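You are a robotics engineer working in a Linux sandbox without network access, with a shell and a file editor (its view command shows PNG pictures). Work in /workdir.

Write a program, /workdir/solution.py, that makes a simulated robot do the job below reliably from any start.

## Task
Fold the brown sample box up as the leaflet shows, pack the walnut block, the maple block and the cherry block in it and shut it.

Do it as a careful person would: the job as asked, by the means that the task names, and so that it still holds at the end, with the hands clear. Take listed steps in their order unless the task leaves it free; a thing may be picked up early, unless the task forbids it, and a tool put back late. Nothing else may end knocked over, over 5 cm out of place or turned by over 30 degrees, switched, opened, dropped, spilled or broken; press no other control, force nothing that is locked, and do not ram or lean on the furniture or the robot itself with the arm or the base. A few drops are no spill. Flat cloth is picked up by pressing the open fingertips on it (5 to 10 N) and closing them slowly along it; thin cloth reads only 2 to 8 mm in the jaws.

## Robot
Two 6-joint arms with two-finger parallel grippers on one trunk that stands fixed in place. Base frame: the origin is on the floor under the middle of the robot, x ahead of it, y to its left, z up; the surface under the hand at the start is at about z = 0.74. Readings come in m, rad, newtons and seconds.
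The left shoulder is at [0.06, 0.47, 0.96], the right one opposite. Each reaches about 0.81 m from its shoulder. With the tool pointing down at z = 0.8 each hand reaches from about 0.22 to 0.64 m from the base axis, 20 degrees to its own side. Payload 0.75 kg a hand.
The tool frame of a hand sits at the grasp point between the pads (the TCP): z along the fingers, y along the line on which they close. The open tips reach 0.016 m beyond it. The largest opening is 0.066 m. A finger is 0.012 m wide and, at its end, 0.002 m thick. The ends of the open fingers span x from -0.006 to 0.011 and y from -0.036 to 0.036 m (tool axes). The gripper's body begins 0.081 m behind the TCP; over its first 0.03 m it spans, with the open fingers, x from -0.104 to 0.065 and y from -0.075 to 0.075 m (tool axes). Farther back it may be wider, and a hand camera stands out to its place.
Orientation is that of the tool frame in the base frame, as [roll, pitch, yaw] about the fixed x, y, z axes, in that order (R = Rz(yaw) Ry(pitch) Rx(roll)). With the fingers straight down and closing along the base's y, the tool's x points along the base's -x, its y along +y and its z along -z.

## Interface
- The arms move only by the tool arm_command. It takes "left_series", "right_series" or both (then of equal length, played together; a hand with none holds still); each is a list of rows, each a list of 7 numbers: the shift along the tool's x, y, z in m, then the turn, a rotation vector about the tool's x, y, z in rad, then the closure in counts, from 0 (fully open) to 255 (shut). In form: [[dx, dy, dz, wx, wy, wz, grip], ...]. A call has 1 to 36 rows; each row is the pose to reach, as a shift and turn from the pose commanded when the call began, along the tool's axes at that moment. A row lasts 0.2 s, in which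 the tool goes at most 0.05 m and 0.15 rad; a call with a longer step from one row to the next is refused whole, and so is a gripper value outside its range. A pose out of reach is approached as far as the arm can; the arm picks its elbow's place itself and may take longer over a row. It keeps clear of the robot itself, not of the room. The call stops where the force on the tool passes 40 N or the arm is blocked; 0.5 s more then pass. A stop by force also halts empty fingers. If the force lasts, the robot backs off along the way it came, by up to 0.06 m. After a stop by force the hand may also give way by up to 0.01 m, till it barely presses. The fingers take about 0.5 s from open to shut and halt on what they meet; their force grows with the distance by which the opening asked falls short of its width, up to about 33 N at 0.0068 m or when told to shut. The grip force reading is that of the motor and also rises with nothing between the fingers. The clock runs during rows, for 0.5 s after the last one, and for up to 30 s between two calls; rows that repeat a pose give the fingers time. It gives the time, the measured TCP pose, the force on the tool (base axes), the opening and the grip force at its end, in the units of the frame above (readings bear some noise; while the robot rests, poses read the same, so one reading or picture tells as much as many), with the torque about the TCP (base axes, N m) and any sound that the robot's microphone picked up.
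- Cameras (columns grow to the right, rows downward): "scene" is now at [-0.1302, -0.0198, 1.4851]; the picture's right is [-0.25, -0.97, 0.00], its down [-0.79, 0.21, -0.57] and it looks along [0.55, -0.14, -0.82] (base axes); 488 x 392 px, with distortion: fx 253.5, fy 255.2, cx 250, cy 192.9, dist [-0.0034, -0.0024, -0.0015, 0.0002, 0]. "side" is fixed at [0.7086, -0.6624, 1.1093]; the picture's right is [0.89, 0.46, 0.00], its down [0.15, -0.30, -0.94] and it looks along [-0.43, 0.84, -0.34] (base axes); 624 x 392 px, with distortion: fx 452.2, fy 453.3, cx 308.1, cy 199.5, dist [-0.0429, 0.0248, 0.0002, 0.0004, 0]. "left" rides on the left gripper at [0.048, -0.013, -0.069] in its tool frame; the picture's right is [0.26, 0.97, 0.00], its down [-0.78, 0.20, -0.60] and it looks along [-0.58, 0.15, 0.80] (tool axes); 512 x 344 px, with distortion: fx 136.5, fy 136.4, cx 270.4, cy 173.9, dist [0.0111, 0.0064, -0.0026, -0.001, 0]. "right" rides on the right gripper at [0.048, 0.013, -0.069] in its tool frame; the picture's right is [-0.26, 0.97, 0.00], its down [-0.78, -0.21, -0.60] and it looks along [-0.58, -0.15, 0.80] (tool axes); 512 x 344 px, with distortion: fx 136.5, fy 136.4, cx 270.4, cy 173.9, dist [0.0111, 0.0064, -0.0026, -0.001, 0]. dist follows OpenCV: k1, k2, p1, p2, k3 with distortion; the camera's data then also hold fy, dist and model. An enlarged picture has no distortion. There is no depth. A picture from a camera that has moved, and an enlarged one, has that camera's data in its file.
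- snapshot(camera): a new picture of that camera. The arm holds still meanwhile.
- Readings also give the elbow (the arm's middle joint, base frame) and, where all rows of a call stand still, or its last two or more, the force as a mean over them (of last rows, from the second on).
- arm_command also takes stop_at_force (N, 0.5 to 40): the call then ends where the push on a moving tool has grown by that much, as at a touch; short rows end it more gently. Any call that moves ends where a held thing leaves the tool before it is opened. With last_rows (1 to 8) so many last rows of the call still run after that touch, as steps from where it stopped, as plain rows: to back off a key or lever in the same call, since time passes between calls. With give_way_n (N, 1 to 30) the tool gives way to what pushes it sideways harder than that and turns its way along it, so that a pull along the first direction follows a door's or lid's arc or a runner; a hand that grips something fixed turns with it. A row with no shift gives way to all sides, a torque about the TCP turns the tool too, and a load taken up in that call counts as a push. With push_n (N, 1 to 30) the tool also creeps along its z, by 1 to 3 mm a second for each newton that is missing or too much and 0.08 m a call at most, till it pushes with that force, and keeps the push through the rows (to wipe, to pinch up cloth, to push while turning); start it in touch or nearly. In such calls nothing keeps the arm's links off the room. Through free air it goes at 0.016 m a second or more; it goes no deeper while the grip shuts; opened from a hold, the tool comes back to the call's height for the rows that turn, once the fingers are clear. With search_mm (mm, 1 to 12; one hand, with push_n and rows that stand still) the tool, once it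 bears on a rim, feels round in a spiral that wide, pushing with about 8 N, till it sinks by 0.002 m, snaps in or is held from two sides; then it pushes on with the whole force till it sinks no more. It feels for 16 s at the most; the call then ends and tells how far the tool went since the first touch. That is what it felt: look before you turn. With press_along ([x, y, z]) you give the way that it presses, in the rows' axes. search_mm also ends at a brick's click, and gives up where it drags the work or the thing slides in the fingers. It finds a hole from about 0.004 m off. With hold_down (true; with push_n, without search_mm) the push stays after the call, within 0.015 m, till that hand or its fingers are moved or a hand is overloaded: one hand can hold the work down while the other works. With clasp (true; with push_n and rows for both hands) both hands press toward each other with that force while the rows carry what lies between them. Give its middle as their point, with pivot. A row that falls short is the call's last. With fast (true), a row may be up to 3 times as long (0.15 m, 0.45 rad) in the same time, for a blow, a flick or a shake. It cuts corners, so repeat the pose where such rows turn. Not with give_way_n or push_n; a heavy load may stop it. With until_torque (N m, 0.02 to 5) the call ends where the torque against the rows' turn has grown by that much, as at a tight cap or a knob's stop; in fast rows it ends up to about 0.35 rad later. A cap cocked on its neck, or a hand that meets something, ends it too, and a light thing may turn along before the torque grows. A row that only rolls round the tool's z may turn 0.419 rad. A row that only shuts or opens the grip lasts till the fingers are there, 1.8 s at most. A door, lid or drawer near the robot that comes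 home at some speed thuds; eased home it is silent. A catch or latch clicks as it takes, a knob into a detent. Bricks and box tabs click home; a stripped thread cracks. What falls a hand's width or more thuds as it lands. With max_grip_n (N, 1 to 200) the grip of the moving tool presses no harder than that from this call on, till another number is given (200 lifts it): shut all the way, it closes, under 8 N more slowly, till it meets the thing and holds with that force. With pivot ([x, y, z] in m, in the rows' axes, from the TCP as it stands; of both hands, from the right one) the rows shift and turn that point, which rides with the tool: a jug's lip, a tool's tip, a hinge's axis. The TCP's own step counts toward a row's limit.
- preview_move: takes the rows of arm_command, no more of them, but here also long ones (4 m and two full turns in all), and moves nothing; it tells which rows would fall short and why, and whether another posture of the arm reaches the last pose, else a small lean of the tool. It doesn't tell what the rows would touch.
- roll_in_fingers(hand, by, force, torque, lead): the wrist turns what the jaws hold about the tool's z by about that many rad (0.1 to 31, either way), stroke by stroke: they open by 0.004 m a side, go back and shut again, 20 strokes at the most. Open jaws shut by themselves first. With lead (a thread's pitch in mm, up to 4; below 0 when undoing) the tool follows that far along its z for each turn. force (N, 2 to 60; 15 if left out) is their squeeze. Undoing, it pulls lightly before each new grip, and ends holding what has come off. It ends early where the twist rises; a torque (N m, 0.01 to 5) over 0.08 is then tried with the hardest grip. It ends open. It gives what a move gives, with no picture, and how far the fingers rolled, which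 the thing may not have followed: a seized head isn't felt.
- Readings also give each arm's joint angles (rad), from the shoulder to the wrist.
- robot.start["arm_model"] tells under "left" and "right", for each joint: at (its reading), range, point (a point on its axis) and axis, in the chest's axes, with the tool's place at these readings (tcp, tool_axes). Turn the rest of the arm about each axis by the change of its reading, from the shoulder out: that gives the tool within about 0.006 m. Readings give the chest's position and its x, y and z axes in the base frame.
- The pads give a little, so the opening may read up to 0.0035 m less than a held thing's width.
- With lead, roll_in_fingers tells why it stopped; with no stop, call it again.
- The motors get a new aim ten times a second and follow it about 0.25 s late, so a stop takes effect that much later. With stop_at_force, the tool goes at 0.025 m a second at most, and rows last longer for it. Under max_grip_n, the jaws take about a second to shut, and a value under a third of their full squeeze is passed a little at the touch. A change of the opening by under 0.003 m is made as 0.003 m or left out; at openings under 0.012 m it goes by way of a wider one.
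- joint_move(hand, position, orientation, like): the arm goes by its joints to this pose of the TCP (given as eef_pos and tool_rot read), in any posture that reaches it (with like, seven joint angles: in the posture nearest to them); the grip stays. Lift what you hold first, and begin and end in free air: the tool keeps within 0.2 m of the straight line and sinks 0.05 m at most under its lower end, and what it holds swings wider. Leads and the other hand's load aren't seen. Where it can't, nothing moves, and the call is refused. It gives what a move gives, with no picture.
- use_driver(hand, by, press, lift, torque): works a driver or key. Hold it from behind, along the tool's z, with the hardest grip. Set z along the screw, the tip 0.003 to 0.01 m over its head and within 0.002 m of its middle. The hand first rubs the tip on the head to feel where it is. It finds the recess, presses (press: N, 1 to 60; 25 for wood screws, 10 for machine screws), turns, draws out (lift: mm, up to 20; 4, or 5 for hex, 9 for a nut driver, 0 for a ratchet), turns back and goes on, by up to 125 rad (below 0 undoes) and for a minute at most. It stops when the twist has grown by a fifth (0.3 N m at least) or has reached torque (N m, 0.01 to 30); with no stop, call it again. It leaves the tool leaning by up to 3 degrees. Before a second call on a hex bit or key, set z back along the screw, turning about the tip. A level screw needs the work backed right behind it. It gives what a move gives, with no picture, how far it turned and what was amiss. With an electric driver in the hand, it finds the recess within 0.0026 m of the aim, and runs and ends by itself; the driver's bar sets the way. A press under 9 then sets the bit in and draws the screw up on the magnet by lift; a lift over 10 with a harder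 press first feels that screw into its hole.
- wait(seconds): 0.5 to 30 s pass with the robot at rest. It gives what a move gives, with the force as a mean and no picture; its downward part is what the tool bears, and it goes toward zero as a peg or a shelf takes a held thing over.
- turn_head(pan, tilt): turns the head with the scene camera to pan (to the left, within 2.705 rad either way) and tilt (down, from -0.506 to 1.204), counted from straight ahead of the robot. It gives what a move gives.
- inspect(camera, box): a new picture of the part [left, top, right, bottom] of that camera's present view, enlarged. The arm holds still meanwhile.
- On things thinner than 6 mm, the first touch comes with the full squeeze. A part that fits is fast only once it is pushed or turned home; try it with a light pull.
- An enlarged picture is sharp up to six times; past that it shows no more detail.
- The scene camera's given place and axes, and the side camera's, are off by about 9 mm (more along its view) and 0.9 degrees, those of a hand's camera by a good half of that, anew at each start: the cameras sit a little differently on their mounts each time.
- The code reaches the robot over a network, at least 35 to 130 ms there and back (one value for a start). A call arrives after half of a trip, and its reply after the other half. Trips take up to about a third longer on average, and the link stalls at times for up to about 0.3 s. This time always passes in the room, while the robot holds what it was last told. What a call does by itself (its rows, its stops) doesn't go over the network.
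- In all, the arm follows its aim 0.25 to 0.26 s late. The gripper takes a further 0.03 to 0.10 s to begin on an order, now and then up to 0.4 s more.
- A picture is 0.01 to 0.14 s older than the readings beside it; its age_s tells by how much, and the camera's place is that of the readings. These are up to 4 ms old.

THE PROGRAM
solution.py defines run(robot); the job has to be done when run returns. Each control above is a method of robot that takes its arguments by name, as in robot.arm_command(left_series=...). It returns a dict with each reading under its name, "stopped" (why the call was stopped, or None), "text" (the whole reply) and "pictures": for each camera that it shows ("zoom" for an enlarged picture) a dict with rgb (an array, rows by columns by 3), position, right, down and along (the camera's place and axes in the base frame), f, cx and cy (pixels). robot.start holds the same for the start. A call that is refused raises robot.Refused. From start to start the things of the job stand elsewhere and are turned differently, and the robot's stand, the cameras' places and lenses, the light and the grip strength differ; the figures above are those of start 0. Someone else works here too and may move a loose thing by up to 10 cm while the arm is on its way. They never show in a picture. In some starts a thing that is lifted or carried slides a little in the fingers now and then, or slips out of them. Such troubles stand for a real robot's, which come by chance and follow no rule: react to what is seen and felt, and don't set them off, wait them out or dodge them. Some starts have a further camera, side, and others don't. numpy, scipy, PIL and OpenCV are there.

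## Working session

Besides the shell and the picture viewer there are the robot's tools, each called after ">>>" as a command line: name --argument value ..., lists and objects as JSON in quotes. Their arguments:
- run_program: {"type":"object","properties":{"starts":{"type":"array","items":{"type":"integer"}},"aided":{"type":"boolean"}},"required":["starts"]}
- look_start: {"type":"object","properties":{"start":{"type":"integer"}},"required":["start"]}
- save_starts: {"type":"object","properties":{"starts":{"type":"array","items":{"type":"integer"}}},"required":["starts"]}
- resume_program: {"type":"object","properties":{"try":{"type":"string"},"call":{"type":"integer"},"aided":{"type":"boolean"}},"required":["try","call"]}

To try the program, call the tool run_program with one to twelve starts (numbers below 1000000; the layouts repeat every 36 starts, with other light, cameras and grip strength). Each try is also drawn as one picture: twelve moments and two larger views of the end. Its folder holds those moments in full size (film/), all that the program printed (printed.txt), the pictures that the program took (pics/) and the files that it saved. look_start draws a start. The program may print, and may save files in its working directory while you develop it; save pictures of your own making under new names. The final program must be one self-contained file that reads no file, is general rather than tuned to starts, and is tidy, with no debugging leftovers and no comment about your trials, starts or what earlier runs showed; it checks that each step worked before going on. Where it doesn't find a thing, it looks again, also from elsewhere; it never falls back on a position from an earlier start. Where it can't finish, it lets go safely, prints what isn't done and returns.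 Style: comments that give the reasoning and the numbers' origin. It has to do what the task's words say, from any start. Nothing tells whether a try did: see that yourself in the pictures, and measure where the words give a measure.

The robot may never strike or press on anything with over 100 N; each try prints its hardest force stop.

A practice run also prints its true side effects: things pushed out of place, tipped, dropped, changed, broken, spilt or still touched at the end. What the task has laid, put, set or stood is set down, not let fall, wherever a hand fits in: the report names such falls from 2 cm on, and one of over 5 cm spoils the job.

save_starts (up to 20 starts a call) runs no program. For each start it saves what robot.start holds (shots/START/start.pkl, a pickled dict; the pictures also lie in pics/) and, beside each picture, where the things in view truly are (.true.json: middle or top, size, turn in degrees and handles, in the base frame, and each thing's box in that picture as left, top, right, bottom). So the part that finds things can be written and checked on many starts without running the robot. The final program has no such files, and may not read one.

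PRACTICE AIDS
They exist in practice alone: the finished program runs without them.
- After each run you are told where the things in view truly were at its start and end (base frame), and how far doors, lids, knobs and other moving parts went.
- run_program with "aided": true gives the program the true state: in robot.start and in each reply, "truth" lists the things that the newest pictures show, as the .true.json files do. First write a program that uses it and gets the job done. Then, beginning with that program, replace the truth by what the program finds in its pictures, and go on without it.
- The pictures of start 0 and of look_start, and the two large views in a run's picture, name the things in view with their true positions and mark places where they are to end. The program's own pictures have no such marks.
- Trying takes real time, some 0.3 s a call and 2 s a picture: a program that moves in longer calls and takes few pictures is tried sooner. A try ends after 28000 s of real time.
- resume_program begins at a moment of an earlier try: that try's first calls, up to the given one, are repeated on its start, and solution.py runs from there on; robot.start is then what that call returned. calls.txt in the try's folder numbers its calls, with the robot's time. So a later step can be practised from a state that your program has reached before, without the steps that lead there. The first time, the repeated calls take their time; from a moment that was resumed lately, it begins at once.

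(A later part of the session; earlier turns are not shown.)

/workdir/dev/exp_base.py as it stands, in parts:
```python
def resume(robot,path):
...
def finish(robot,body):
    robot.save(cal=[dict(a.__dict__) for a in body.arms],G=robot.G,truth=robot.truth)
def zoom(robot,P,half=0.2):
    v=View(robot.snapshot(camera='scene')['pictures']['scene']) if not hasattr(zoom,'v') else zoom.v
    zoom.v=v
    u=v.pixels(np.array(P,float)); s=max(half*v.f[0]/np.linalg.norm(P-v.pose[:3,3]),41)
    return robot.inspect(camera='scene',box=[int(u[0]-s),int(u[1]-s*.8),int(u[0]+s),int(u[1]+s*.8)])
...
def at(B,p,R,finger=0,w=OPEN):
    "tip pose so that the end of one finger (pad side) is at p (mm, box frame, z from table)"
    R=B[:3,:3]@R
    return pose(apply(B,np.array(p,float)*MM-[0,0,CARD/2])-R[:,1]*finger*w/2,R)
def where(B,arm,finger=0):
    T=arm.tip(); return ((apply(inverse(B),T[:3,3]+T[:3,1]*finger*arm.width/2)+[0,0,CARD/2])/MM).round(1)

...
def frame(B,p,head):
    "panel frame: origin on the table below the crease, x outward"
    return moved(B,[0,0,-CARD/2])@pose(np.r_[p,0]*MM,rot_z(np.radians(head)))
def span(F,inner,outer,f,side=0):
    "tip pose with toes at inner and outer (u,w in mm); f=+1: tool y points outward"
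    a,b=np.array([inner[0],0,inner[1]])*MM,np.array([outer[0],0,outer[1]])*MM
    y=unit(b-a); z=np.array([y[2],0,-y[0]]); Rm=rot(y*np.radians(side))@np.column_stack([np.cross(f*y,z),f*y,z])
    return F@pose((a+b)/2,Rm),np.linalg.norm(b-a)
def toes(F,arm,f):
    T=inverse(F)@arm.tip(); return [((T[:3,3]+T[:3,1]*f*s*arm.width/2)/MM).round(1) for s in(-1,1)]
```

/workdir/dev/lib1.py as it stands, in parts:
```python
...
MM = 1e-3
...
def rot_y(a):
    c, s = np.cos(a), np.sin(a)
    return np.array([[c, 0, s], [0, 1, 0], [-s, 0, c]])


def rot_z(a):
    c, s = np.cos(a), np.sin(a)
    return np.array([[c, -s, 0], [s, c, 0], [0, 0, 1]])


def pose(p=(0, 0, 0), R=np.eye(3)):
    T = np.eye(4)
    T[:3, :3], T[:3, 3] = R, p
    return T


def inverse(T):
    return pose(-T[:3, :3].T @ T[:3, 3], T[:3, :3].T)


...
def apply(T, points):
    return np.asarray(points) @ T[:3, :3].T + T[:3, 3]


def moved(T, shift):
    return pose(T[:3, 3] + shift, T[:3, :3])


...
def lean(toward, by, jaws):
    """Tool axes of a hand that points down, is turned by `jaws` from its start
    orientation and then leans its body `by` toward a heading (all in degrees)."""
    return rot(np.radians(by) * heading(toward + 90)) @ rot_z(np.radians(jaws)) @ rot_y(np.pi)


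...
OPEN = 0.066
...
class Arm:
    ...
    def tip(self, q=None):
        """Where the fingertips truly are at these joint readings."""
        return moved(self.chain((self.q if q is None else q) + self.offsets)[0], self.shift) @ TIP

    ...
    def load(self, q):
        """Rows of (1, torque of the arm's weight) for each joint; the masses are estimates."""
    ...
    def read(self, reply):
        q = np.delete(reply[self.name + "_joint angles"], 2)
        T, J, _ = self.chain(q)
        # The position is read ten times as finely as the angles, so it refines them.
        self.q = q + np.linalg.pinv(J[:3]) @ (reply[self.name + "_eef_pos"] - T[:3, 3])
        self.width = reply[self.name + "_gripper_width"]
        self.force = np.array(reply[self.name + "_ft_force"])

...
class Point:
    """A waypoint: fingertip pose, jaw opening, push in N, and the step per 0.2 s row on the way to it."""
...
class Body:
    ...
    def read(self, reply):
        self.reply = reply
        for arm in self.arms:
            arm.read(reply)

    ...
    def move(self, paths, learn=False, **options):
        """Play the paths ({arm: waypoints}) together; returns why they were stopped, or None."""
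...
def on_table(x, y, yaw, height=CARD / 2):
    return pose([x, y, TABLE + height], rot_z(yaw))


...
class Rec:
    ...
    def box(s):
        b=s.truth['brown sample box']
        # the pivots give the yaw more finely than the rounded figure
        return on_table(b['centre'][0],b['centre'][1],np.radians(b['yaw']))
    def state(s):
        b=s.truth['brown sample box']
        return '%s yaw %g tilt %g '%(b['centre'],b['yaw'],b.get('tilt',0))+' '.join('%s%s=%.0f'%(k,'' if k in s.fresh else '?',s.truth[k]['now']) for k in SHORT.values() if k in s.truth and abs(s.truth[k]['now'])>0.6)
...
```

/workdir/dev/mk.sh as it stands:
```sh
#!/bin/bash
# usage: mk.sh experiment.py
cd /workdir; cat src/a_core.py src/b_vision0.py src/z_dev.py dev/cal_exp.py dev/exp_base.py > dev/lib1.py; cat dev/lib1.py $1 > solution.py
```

```bash
cd /workdir; python3 - <<'E'
import pickle,json
d=pickle.load(open('runs/017_start1/log.pkl','rb'))
t=d['truth']
for k in ('brown sample box','brown sample box inside','inside','sF','feF','top','in','walnut block'):
    if k in t: print(k,{a:b for a,b in t[k].items() if a not in('name','box')})
print(list(t))
print(open('start0/pics/000_scene.json').read()[:600])
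E
ls pics
```

```text
brown sample box {'centre': [0.322, -0.08, 0.742], 'size': [0.163, 0.163, 0.003], 'yaw': 0.0, 'tilt': 0, 'foot_top_z': [0.74, 0.743]}
inside {'top': [0.322, -0.078, 0.743], 'size': [0.136, 0.126], 'yaw': 0.0}
sF {'centre': [0.426, -0.079, 0.747], 'moves': 'turns', 'axis': [0.0, -1.0, 0.0], 'pivot': [0.403, -0.079, 0.742], 'now': 12.9, 'shut_open': [90.0, 0.0]}
feF {'centre': [0.426, -0.186, 0.747], 'handles': [[0.422, -0.208, 0.746]], 'moves': 'turns', 'axis': [-0.97, 0.0, -0.22], 'pivot': [0.426, -0.157, 0.747], 'now': 0.0, 'shut_open': [90.0, 0.0]}
top {'centre': [0.323, -0.21, 0.742], 'moves': 'turns', 'axis': [-1.0, 0.0, 0.0], 'pivot': [0.323, -0.206, 0.742], 'now': -0.0, 'shut_open': [90.0, 0.0]}
in {'centre': [0.323, -0.235, 0.742], 'handles': [[0.323, -0.249, 0.742]], 'moves': 'turns', 'axis': [-1.0, 0.0, 0.0], 'pivot': [0.323, -0.213, 0.742], 'now': -0.0, 'shut_open': [90.0, 0.0]}
walnut block {'centre': [0.494, 0.182, 0.749], 'size': [0.1, 0.036, 0.018], 'yaw': 78.0, 'tilt': 0, 'foot_top_z': [0.74, 0.758]}
['brown sample box', 'walnut block', 'inside', 'maple block', 'cherry block', 'in', 'flap', 'top', 'fw', 'feN', 'feF', 'lid', 'wN', 'wF', 'sN', 'sF', 'beF', 'bw', 'beN']
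{"position": [-0.1302, -0.0198, 1.4851], "right": [-0.2513, -0.9679, 0.0], "down": [-0.7937, 0.206, -0.5724], "along": [0.554, -0.1438, -0.82], "f": 253.5, "cx": 250.0, "cy": 192.9, "fy": 255.2, "dist": [-0.0034, -0.0024, -0.0015, 0.0002, 0], "model": "radial", "age_s": 0.028}
```

```bash
cd /workdir; cat > dev/prim.py <<'E'
def cs(d): return np.cos(np.radians(d)),np.sin(np.radians(d))
def about_toe(F,u,b,width,f,side=0,w=3):
    "hand with the inner toe at (u,w), leaning inward by b"
    c,s=cs(b); return span(F,(u,w),(u+width*c,w+width*s),f,side)[0]
def stroke_path(F,u,r,th0,th1,b0,f,side,press,n=4):
    "inner toe fixed at u, the outer pad sticks to the panel's lower corner"
    def corner(th):
        c,s=cs(th); return np.array([r*c+1.5*s-u,1.5+r*s-1.5*c-3])
    v=corner(th0); c,s=cs(b0); up=-v[0]*s+v[1]*c
    out=[]
    for th in np.linspace(th0,th1,n+1):
        v=corner(th); width=np.sqrt(v@v-up*up); b=np.degrees(np.arctan2(v[1],v[0])-np.arctan2(up,width))
        out.append((Point(about_toe(F,u,b,width,f,side),push=(0,0,-press),step=0.004),b,width))
    return out
def fold_up(body,arm,F,r,f,side,over,rep):
    first=True
    for u,th0,th1,b0,press in ((r-60,0,25,-2.2,18),(r-55,10,52,-1,12)):
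        T=about_toe(F,u,b0,66,f,side); path=stroke_path(F,u,r,th0,th1,b0,f,side,press)
        pre=[Point(moved(T,[0,0,0.06]),opening=OPEN,step=0.035,by_joints=True)] if first else []
        body.move({arm:pre+[Point(moved(T,[0,0,0.004]),step=0.008),Point(T,step=0.002,push=(0,0,-press))]}); first=False
        body.move({arm:[Point(path[0][0].tip,opening=0.0,push=(0,0,-press),dwell=3)]},max_grip_n=11); rep('grip %.1f'%path[0][2])
        body.move({arm:[p[0] for p in path[1:]]}); rep('stroke b%.0f w%.1f'%path[-1][1:])
        T=about_toe(F,u+2,path[-1][1]-3,66,f,side,w=6)
        body.move({arm:[Point(path[-1][0].tip,opening=OPEN,step=0.004),Point(T,step=0.004,dwell=1)]})
    T=about_toe(F,-14,0,66,f,side,w=6)
    body.move({arm:[Point(T,step=0.008)]}); rep('set')
    pts=[Point(about_toe(F,-3,0,w,f,side,w=4),opening=w*MM,step=0.004) for w in (42,30,18)]+[Point(about_toe(F,-1.5,0,3,f,side,w=4.5),opening=0.0,step=0.004,dwell=3)]
    body.move({arm:pts},max_grip_n=25); rep('pinch')
    T0=arm.tip(arm.planned); H=F@pose([0,0,1.5*MM])
    turn=lambda b:H@pose(R=rot_y(-np.radians(b)))@inverse(H)@T0
    body.move({arm:[Point(turn(b),step=0.006) for b in (over/2,over)]}); rep('over')
    T=moved(turn(over-15),[0,0,0.003])
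    body.move({arm:[Point(T,step=0.006),Point(T,opening=0.03,dwell=1),Point(moved(T,[0,0,0.06]),step=0.012)]}); rep('off')
def drag(body,arm,B,B1,p,R,press=8,rep=None):
    T=at(B,(*p,3),R); T1=B1@inverse(B)@T
    body.move({arm:[Point(moved(T,[0,0,0.05]),opening=OPEN,step=0.035,by_joints=True),Point(moved(T,[0,0,0.004]),step=0.008),Point(T,step=0.002,push=(0,0,-press))]})
    if rep: rep('pressed')
    body.move({arm:[Point(T1,step=0.006,push=(0,0,-press))]})
    if rep: rep('dragged')
    body.move({arm:[Point(moved(T1,[0,0,0.04]),step=0.008)]})
E
sed -i 's#dev/exp_base.py >#dev/exp_base.py dev/prim.py >#' dev/mk.sh
cat > dev/e4.py <<'E'
def run(robot):
    robot,body,G=resume(robot,'/workdir/runs/007_start1/log.pkl')
    L,R=body.arms
    try:
        robot.turn_head(pan=0.0,tilt=1.0)
        B=G@robot.box(); P=B[:3,3]
        def rep(t): zoom(robot,P,0.2); print(t,where(B,R),R.force,robot.state())
        drag(body,R,B,on_table(0.345,-0.04,np.radians(8)),(0,0),lean(0,0,0),rep=rep); rep('up')
        B=G@robot.box()
        drag(body,R,B,on_table(0.352,-0.06,0),(0,0),lean(0,0,0),press=5,rep=rep); rep('up')
        B=G@robot.box()
        for x,head,f in((81.5,0,-1),(-81.5,180,1)):
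            F=frame(B,(x,-20),head)
            def rep(t): zoom(robot,P,0.2); print(t,R.width,*toes(F,R,f),R.force,body.reply['right_gripper_force'],robot.state())
            fold_up(body,R,F,45,f,0,20,rep); B=G@robot.box()
    except Exception: traceback.print_exc()
    finish(robot,body)
E
bash dev/mk.sh dev/e4.py
```

```text
(no output)
```

>>> resume_program --try "007_start1" --call 36 --aided true

```text
start 1: the program ran to its end; ended at 129 s after 54 calls; force stops 1, the hardest at 40 N; side effects: none; picture: runs/018_start1/film.png
truly, at the start (base frame, m): brown sample box middle [0.334, -0.082, 0.741], turned 2.0 degrees; walnut block middle [0.494, 0.182, 0.749], turned 78.0 degrees; brown sample box inside top [0.334, -0.081, 0.743], turned 2.0 degrees; maple block middle [0.54, -0.078, 0.749], turned 50.0 degrees; cherry block middle [0.526, -0.229, 0.749], turned 152.0 degrees; brown sample box back wall middle [0.33, 0.022, 0.741], turned to -0.0 degrees (shut 90.0, open 0.0); brown sample box lid middle [0.327, 0.121, 0.741], turned to 0.0 degrees (shut 90.0, open 0.0); brown sample box right back ear middle [0.434, 0.025, 0.741], turned to 0.0 degrees (shut 90.0, open 0.0); brown sample box right lid wing middle [0.421, 0.127, 0.741], turned to 0.0 degrees (shut 90.0, open 0.0); brown sample box left lid wing middle [0.233, 0.121, 0.741], turned to 0.0 degrees (shut 90.0, open 0.0); brown sample box left back ear middle [0.226, 0.018, 0.741], turned to 0.0 degrees (shut 90.0, open 0.0); brown sample box lid flap middle [0.324, 0.215, 0.741], turned to 0.0 degrees (shut 90.0, open 0.0); brown sample box right side middle [0.438, -0.079, 0.741], turned to 0.0 degrees (shut 90.0, open 0.0); brown sample box left side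 middle [0.23, -0.086, 0.741], turned to 0.0 degrees (shut 90.0, open 0.0); brown sample box front wall middle [0.337, -0.187, 0.741], turned to -0.0 degrees (shut 90.0, open 0.0); brown sample box wall top middle [0.338, -0.212, 0.741], turned to -0.0 degrees (shut 90.0, open 0.0)
truly, at the end (base frame, m): brown sample box middle [0.282, -0.047, 0.742], turned -3.0 degrees; walnut block middle [0.494, 0.182, 0.749], turned 78.0 degrees; brown sample box inside top [0.282, -0.045, 0.743], turned -3.0 degrees; maple block middle [0.54, -0.078, 0.749], turned 50.0 degrees; cherry block middle [0.526, -0.229, 0.749], turned 152.0 degrees; brown sample box left side middle [0.178, -0.041, 0.742], turned to 0.0 degrees (shut 90.0, open 0.0); brown sample box left front ear middle [0.173, -0.148, 0.742], turned to 0.2 degrees (shut 90.0, open 0.0); brown sample box left back ear middle [0.184, 0.062, 0.742], turned to 0.0 degrees (shut 90.0, open 0.0); brown sample box front wall middle [0.277, -0.151, 0.742], turned to 0.0 degrees (shut 90.0, open 0.0); brown sample box back wall middle [0.288, 0.057, 0.742], turned to 0.0 degrees (shut 90.0, open 0.0); brown sample box wall top middle [0.275, -0.177, 0.742], turned to -0.0 degrees (shut 90.0, open 0.0); brown sample box inner wall middle [0.274, -0.202, 0.742], turned to 0.0 degrees (shut 90.0, open 0.0); brown sample box right side middle [0.386, -0.052, 0.746], turned to 11.6 degrees (shut 90.0, open 0.0); brown sample box right front ear middle [0.38, -0.159, 0.746], turned to -0.0 degrees (shut 90.0, open 0.0); brown sample box right back ear middle [0.391, 0.051, 0.746], turned to 0.0 degrees (shut 90.0, open 0.0); brown sample box left lid wing middle [0.2, 0.164, 0.742], turned to 0.0 degrees (shut 90.0, open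 0.0)
truly, parts that move: brown sample box back wall turns from 90 (shut) to 0 (open) degrees: -0 at the start, -0 to 1.5 on the way, 0 at the end; brown sample box lid turns from 90 (shut) to 0 (open) degrees: 0 at the start, 0 to 0 on the way, -0 at the end; brown sample box right back ear turns from 90 (shut) to 0 (open) degrees: 0 at the start, 0 to 0 on the way, 0 at the end; brown sample box right lid wing turns from 90 (shut) to 0 (open) degrees: 0 at the start, 0 to 0.4 on the way, 0.4 at the end; brown sample box left lid wing turns from 90 (shut) to 0 (open) degrees: 0 at the start, 0 to 0 on the way, 0 at the end; brown sample box left back ear turns from 90 (shut) to 0 (open) degrees: 0 at the start, 0 to 0 on the way, 0 at the end; brown sample box lid flap turns from 90 (shut) to 0 (open) degrees: 0 at the start, 0 to 0 on the way, 0 at the end; brown sample box right side turns from 90 (shut) to 0 (open) degrees: 0 at the start, 0 to 40.1 on the way, 11.6 at the end
ach, approached as far as the arm can: row 1 (row 1: the arm would meet the robot's body; short by 0.024 m and 0.017 rad)"]
grip 60.1 0.049 [-40.9 -11.7  64.4] [  8.  -11.4  62. ] [10.2 14.4 -4.6] 0.1 [0.282, -0.047, 0.742] yaw -3 tilt 0 sF=12
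  ! 38  ["right hand out of reach, approached as far as the arm can: row 2 (row 2: the arm would meet the robot's body; short by 0.007 m and 0.017 rad)"]
stroke b17 w58.7 0.0283 [-23.1 -12.   62.3] [  5.2 -11.7  61.3] [ 5.3 11.9 -3.2] 0.0 [0.282, -0.047, 0.742] yaw -3 tilt 0 sF=12
  ! 40  ["right hand out of reach, approached as far as the arm can: row 9 (row 9: the arm would meet the robot's body; short by 0.004 m and 0.017 rad)"]
  ! 41  ["right hand out of reach, approached as far as the arm can: row 1 (row 1: the arm would meet the robot's body; short by 0.009 m and 0.035 rad)"]
  ! 42  ["stopped in row 4 (right hand): the force on the tool passed its limit at 40 N (the readings are from after the stop) (hand on the robot's body); the commanded pose is now the measured one"]
grip 54.5 0.043 [-40.6 -11.7  42.8] [  2.4 -12.4  43.7] [ 1.8 -2.9 -3.5] 0.2 [0.282, -0.047, 0.742] yaw -3 tilt 0 sF=12
  ! 44  ["right hand out of reach, approached as far as the arm can: row 2 (row 2: the arm would meet the robot's body; short by 0.007 m and 0.017 rad)"]
stroke b34 w50.7 0.02 [-21.9 -11.4  42.9] [ -1.9 -11.6  43.7] [ 0.8  0.7 -0.9] 0.0 [0.282, -0.047, 0.742] yaw -3 tilt 0 sF=12
  ! 46  ["right hand out of reach, approached as far as the arm can: row 12 (row 12: the arm would meet the robot's body; short by 0.003 m and 0.052 rad)", "stopped in row 12 (right hand): the arm was blocked (hand on the robot's body); the commanded pose is now the measured one"]
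  ! 47  ["right hand out of reach, approached as far as the arm can: row 1 (row 1: the arm would meet the robot's body; short by 0.011 m and 0.087 rad)"]
set 0.0651 [-39.4  -8.4  20.5] [21.1 -9.5 44.5] [ 9.7  6.2 -5. ] 0.0 [0.282, -0.047, 0.742] yaw -3 tilt 0 sF=12
  ! 49  ["right hand out of reach, approached as far as the arm can: row 1 (row 1: the arm would meet the robot's body; short by 0.015 m and 0.07 rad)"]
pinch 0.0651 [-39.4  -8.3  20.5] [21.1 -9.3 44.5] [10.   7.2 -6. ] 0.1 [0.282, -0.047, 0.742] yaw -3 tilt 0 sF=12
over 0.0 [-13.8 -16.   44.3] [-13.8 -16.   44.3] [-11.3 -13.7   3.6] 19.8 [0.282, -0.047, 0.742] yaw -3 tilt 0 sF=12
off 0.0299 [-18.1 -12.8 104.2] [  8.9 -12.3 117.1] [-0.8 -1.4 -8.4] 0.2 [0.282, -0.047, 0.742] yaw -3 tilt 0 sF=12
real s 82 calls 54
```

```bash
cd /workdir; head -22 runs/018_start1/printed.txt | cut -c1-220
```

```text
pressed [-2.1  0.1  2.9] [ 6.   8.5 18.2] [0.334, -0.082, 0.741] yaw 2 tilt 0 
dragged [ 6.8 38.9  3.1] [ -9.4 -18.1  14.1] [0.34, -0.044, 0.741] yaw 5 tilt 0 
up [ 2.1 43.  41.7] [-0.5 -2.3 -8.4] [0.338, -0.043, 0.742] yaw 5 tilt 0 
pressed [-0.8 -1.   2.8] [ 3.4  4.9 14.1] [0.338, -0.043, 0.741] yaw 5 tilt 0 
dragged [  1.4 -14.4   2.7] [10.4 16.1 -3.2] [0.339, -0.054, 0.741] yaw 4 tilt 0 
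up [  3.5 -17.   42.2] [-1.1 -1.2 -9.4] [0.339, -0.055, 0.742] yaw 4 tilt 0 
grip 60.1 0.0612 [-15.   -1.7   2.4] [46.1 -2.   0.1] [20.4 17.5  6.1] 9.1 [0.34, -0.055, 0.741] yaw 4 tilt 0 sF=1
stroke b17 w58.7 0.0453 [-12.   -2.1   2.9] [31.5 -2.  15.6] [10.4 11.7  7. ] 0.1 [0.339, -0.055, 0.741] yaw 4 tilt 0 sF=5
grip 54.5 0.0412 [-5.9 -0.6  2.7] [35.3 -0.9  1.8] [4.7 3.4 3.2] 8.3 [0.33, -0.055, 0.741] yaw 3 tilt 0 sF=6
stroke b34 w50.7 0.0403 [-6.8 -0.3  4.8] [26.9 -0.6 26.9] [ 9.9 10.9  0.6] 10.1 [0.33, -0.055, 0.741] yaw 3 tilt 0 sF=40
set 0.066 [-14.6   0.2   5.9] [51.4  0.4  5.8] [-17.4 -17.4   3.6] 0.0 [0.324, -0.054, 0.742] yaw 3 tilt 0 sF=15
pinch 0.0 [1.6 0.4 5.4] [1.6 0.4 5.4] [19.3 17.8 -5.2] 21.1 [0.296, -0.052, 0.747] yaw 1 tilt 4 sF=8 bw=1
over 0.0 [ 0.4 -0.1  5.4] [ 0.4 -0.1  5.4] [12.1 14.8 -6. ] 21.1 [0.295, -0.052, 0.748] yaw 0 tilt 5 sF=8 bw=2
off 0.0299 [-14.3  -0.5  63.9] [15.5 -0.7 66.4] [-0.2 -1.6 -8.2] 0.0 [0.282, -0.047, 0.742] yaw -3 tilt 0 sF=12
  ! 35  ["right hand out of reach, approached as far as the arm can: row 7 (row 7: the arm would meet the robot's body; short by 0.033 m and 0.017 rad)"]
  ! 36  ["right hand out of reach, approached as far as the arm can: row 1 (row 1: the arm would meet the robot's body; short by 0.024 m and 0.017 rad)"]
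grip 60.1 0.049 [-40.9 -11.7  64.4] [  8.  -11.4  62. ] [10.2 14.4 -4.6] 0.1 [0.282, -0.047, 0.742] yaw -3 tilt 0 sF=12
  ! 38  ["right hand out of reach, approached as far as the arm can: row 2 (row 2: the arm would meet the robot's body; short by 0.007 m and 0.017 rad)"]
stroke b17 w58.7 0.0283 [-23.1 -12.   62.3] [  5.2 -11.7  61.3] [ 5.3 11.9 -3.2] 0.0 [0.282, -0.047, 0.742] yaw -3 tilt 0 sF=12
  ! 40  ["right hand out of reach, approached as far as the arm can: row 9 (row 9: the arm would meet the robot's body; short by 0.004 m and 0.017 rad)"]
  ! 41  ["right hand out of reach, approached as far as the arm can: row 1 (row 1: the arm would meet the robot's body; short by 0.009 m and 0.035 rad)"]
  ! 42  ["stopped in row 4 (right hand): the force on the tool passed its limit at 40 N (the readings are from after the stop) (hand on the robot's body); the commanded pose is now the measured one"]
```

```bash
cd /workdir; cat >> dev/prim.py <<'E'
def about(F,T,b):
    H=F@pose([0,0,1.5*MM]); return H@pose(R=rot_y(-np.radians(b)))@inverse(H)@T
def ear_crack(body,arm,B,sx,f,rep,angles=(25,50),grip=22,yaw=6):
    F=frame(B,(sx*81.5,-137.5),0 if sx>0 else 180)
    Fy=F@pose([1.3*MM,0,0],rot_z(sx*np.radians(yaw)))
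    T=span(Fy,(0,0.3),(48,0.3),f)[0]
    body.move({arm:[Point(moved(T,[0,0,0.06]),opening=0.048,step=0.035,by_joints=True),Point(moved(T,[0,0,0.008]),step=0.008)]}); rep('above',F)
    e=(T[:3,3]-arm.tip()[:3,3])*[1,1,0]
    body.move({arm:[Point(moved(T,e),step=0.003)]}); rep('down',F)
    T=span(Fy,(1.4,0.3),(39.5,0.3),f)[0]
    body.move({arm:[Point(T,opening=0.0,dwell=3)]},max_grip_n=grip); rep('grip',F)
    last=0
    for b in angles:
        body.move({arm:[Point(about(F,T,a),step=0.006) for a in np.linspace(last,b,3)[1:]]}); rep(b,F); last=b
    T=about(F,T,last-15)
    body.move({arm:[Point(T,step=0.006)]}); rep('back',F)
    body.move({arm:[Point(T,opening=0.044,dwell=1),Point(moved(T,-0.04*T[:3,2]),step=0.01)]}); rep('off',F)
E
cat > dev/e4.py <<'E'
def run(robot):
    robot,body,G=resume(robot,'/workdir/runs/007_start1/log.pkl')
    L,R=body.arms
    try:
        robot.turn_head(pan=0.0,tilt=1.0)
        B=G@robot.box(); P=apply(B,[0.05,-0.08,0]); f=-1
        def rep(t,F): zoom(robot,P,0.12); print(t,R.width,*toes(F,R,f),R.force,body.reply['right_gripper_force'],robot.state())
        ear_crack(body,R,B,1,f,rep)
    except Exception: traceback.print_exc()
    finish(robot,body)
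E
bash dev/mk.sh dev/e4.py
```

```text
(no output)
```

>>> resume_program --try "007_start1" --call 36 --aided true

```text
start 1: the program ran to its end; ended at 78 s after 16 calls; force stops 0; side effects: none; picture: runs/019_start1/film.png
truly, at the start (base frame, m): brown sample box middle [0.334, -0.082, 0.741], turned 2.0 degrees; walnut block middle [0.494, 0.182, 0.749], turned 78.0 degrees; brown sample box inside top [0.334, -0.081, 0.743], turned 2.0 degrees; maple block middle [0.54, -0.078, 0.749], turned 50.0 degrees; cherry block middle [0.526, -0.229, 0.749], turned 152.0 degrees; brown sample box back wall middle [0.33, 0.022, 0.741], turned to -0.0 degrees (shut 90.0, open 0.0); brown sample box lid middle [0.327, 0.121, 0.741], turned to 0.0 degrees (shut 90.0, open 0.0); brown sample box right back ear middle [0.434, 0.025, 0.741], turned to 0.0 degrees (shut 90.0, open 0.0); brown sample box right lid wing middle [0.421, 0.127, 0.741], turned to 0.0 degrees (shut 90.0, open 0.0); brown sample box left lid wing middle [0.233, 0.121, 0.741], turned to 0.0 degrees (shut 90.0, open 0.0); brown sample box left back ear middle [0.226, 0.018, 0.741], turned to 0.0 degrees (shut 90.0, open 0.0); brown sample box lid flap middle [0.324, 0.215, 0.741], turned to 0.0 degrees (shut 90.0, open 0.0); brown sample box right side middle [0.438, -0.079, 0.741], turned to 0.0 degrees (shut 90.0, open 0.0); brown sample box left side middle [0.23, -0.086, 0.741], turned to 0.0 degrees (shut 90.0, open 0.0); brown sample box front wall middle [0.337, -0.187, 0.741], turned to -0.0 degrees (shut 90.0, open 0.0); brown sample box wall top middle [0.338, -0.212, 0.741], turned to -0.0 degrees (shut 90.0, open 0.0)
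truly, at the end (base frame, m): brown sample box middle [0.335, -0.084, 0.742], turned 2.0 degrees; walnut block middle [0.494, 0.182, 0.749], turned 78.0 degrees; brown sample box inside top [0.335, -0.082, 0.743], turned 2.0 degrees; maple block middle [0.54, -0.078, 0.749], turned 50.0 degrees; cherry block middle [0.529, -0.229, 0.749], turned 152.0 degrees; brown sample box right front ear middle [0.442, -0.187, 0.742], turned to 0.0 degrees (shut 90.0, open 0.0); brown sample box wall top middle [0.339, -0.214, 0.741], turned to 0.0 degrees (shut 90.0, open 0.0); brown sample box inner wall middle [0.34, -0.239, 0.742], turned to 0.0 degrees (shut 90.0, open 0.0); brown sample box front wall middle [0.338, -0.188, 0.742], turned to -0.0 degrees (shut 90.0, open 0.0); brown sample box right side middle [0.439, -0.08, 0.742], turned to 0.0 degrees (shut 90.0, open 0.0); brown sample box left front ear middle [0.234, -0.194, 0.742], turned to 0.0 degrees (shut 90.0, open 0.0); brown sample box left side middle [0.231, -0.087, 0.742], turned to -0.0 degrees (shut 90.0, open 0.0); brown sample box right back ear middle [0.435, 0.023, 0.742], turned to 0.0 degrees (shut 90.0, open 0.0); brown sample box back wall middle [0.331, 0.021, 0.741], turned to 0.0 degrees (shut 90.0, open 0.0); brown sample box left back ear middle [0.228, 0.017, 0.742], turned to 0.0 degrees (shut 90.0, open 0.0); brown sample box lid flap middle [0.325, 0.214, 0.741], turned to 0.0 degrees (shut 90.0, open 0.0)
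truly, parts that move: brown sample box back wall turns from 90 (shut) to 0 (open) degrees: -0 at the start, -0 to -0 on the way, 0 at the end; brown sample box lid turns from 90 (shut) to 0 (open) degrees: 0 at the start, 0 to 0 on the way, 0 at the end; brown sample box right back ear turns from 90 (shut) to 0 (open) degrees: 0 at the start, 0 to 0 on the way, 0 at the end; brown sample box right lid wing turns from 90 (shut) to 0 (open) degrees: 0 at the start, 0 to 0 on the way, 0 at the end; brown sample box left lid wing turns from 90 (shut) to 0 (open) degrees: 0 at the start, 0 to 0 on the way, 0 at the end; brown sample box left back ear turns from 90 (shut) to 0 (open) degrees: 0 at the start, 0 to 0 on the way, 0 at the end; brown sample box lid flap turns from 90 (shut) to 0 (open) degrees: 0 at the start, 0 to 0 on the way, 0 at the end; brown sample box right side turns from 90 (shut) to 0 (open) degrees: 0 at the start, 0 to 0 on the way, 0 at the end
above 0.0481 [-1.1  0.1  7.1] [46.8  5.2  6.8] [1.4 0.7 5.5] 0.0 [0.334, -0.082, 0.741] yaw 2 tilt 0 
down 0.0476 [4.6 3.1 3.1] [52.   8.   3.4] [-14.5  -7.5   8.9] 0.1 [0.334, -0.082, 0.741] yaw 2 tilt 0 
grip 0.0 [20.5  5.6  1.8] [20.5  5.6  1.8] [13.2  9.  -4.1] 0.1 [0.335, -0.082, 0.742] yaw 2 tilt 0 
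25 0.0 [19.5  2.7  9.1] [19.5  2.7  9.1] [12.6  9.6 -7.8] 0.1 [0.336, -0.084, 0.742] yaw 2 tilt 0 
50 0.0 [14.1  1.9 15.8] [14.1  1.9 15.8] [4.3 3.  5.2] 0.0 [0.336, -0.084, 0.742] yaw 2 tilt 0 
back 0.0 [18.5  3.5 13. ] [18.5  3.5 13. ] [-1.9 -0.4 -8.3] 0.0 [0.336, -0.084, 0.742] yaw 2 tilt 0 
off 0.0439 [-24.6  -1.6  32.2] [11.3  3.2 56.9] [ 5.1  5.3 -9.6] 0.1 [0.335, -0.084, 0.742] yaw 2 tilt 0 
real s 19 calls 16
```

```bash
cd /workdir; ls; ls dev src runs; wc -l src/*.py dev/*.py
```

```text
dev
m.png
m2.png
pics
runs
shots
solution.py
src
start0
dev:
an1.py
an2.py
an3.py
an4.py
b0.py
base0.py
cal_exp.py
e1.py
e2.py
e3.py
e4.py
exp_base.py
flat0.py
kin0.py
lib1.py
mk.sh
mont.py
prim.py
rect.py

runs:
002_start0
003_start0
004_start1
005_start1
006_start1
007_start1
007_start7
008_start1
009_start1
010_start1
011_start1
012_start1
013_start1
014_start1
015_start1
016_start1
017_start1
018_start1
019_start1

src:
a_core.py
b_vision0.py
z_dev.py
  305 src/a_core.py
  159 src/b_vision0.py
   36 src/z_dev.py
   58 dev/an1.py
   34 dev/an2.py
   15 dev/an3.py
   15 dev/an4.py
  105 dev/b0.py
   66 dev/base0.py
   29 dev/cal_exp.py
   27 dev/e1.py
   13 dev/e2.py
   21 dev/e3.py
   10 dev/e4.py
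   60 dev/exp_base.py
   60 dev/flat0.py
   39 dev/kin0.py
  646 dev/lib1.py
   11 dev/mont.py
   57 dev/prim.py
   22 dev/rect.py
 1788 total
```

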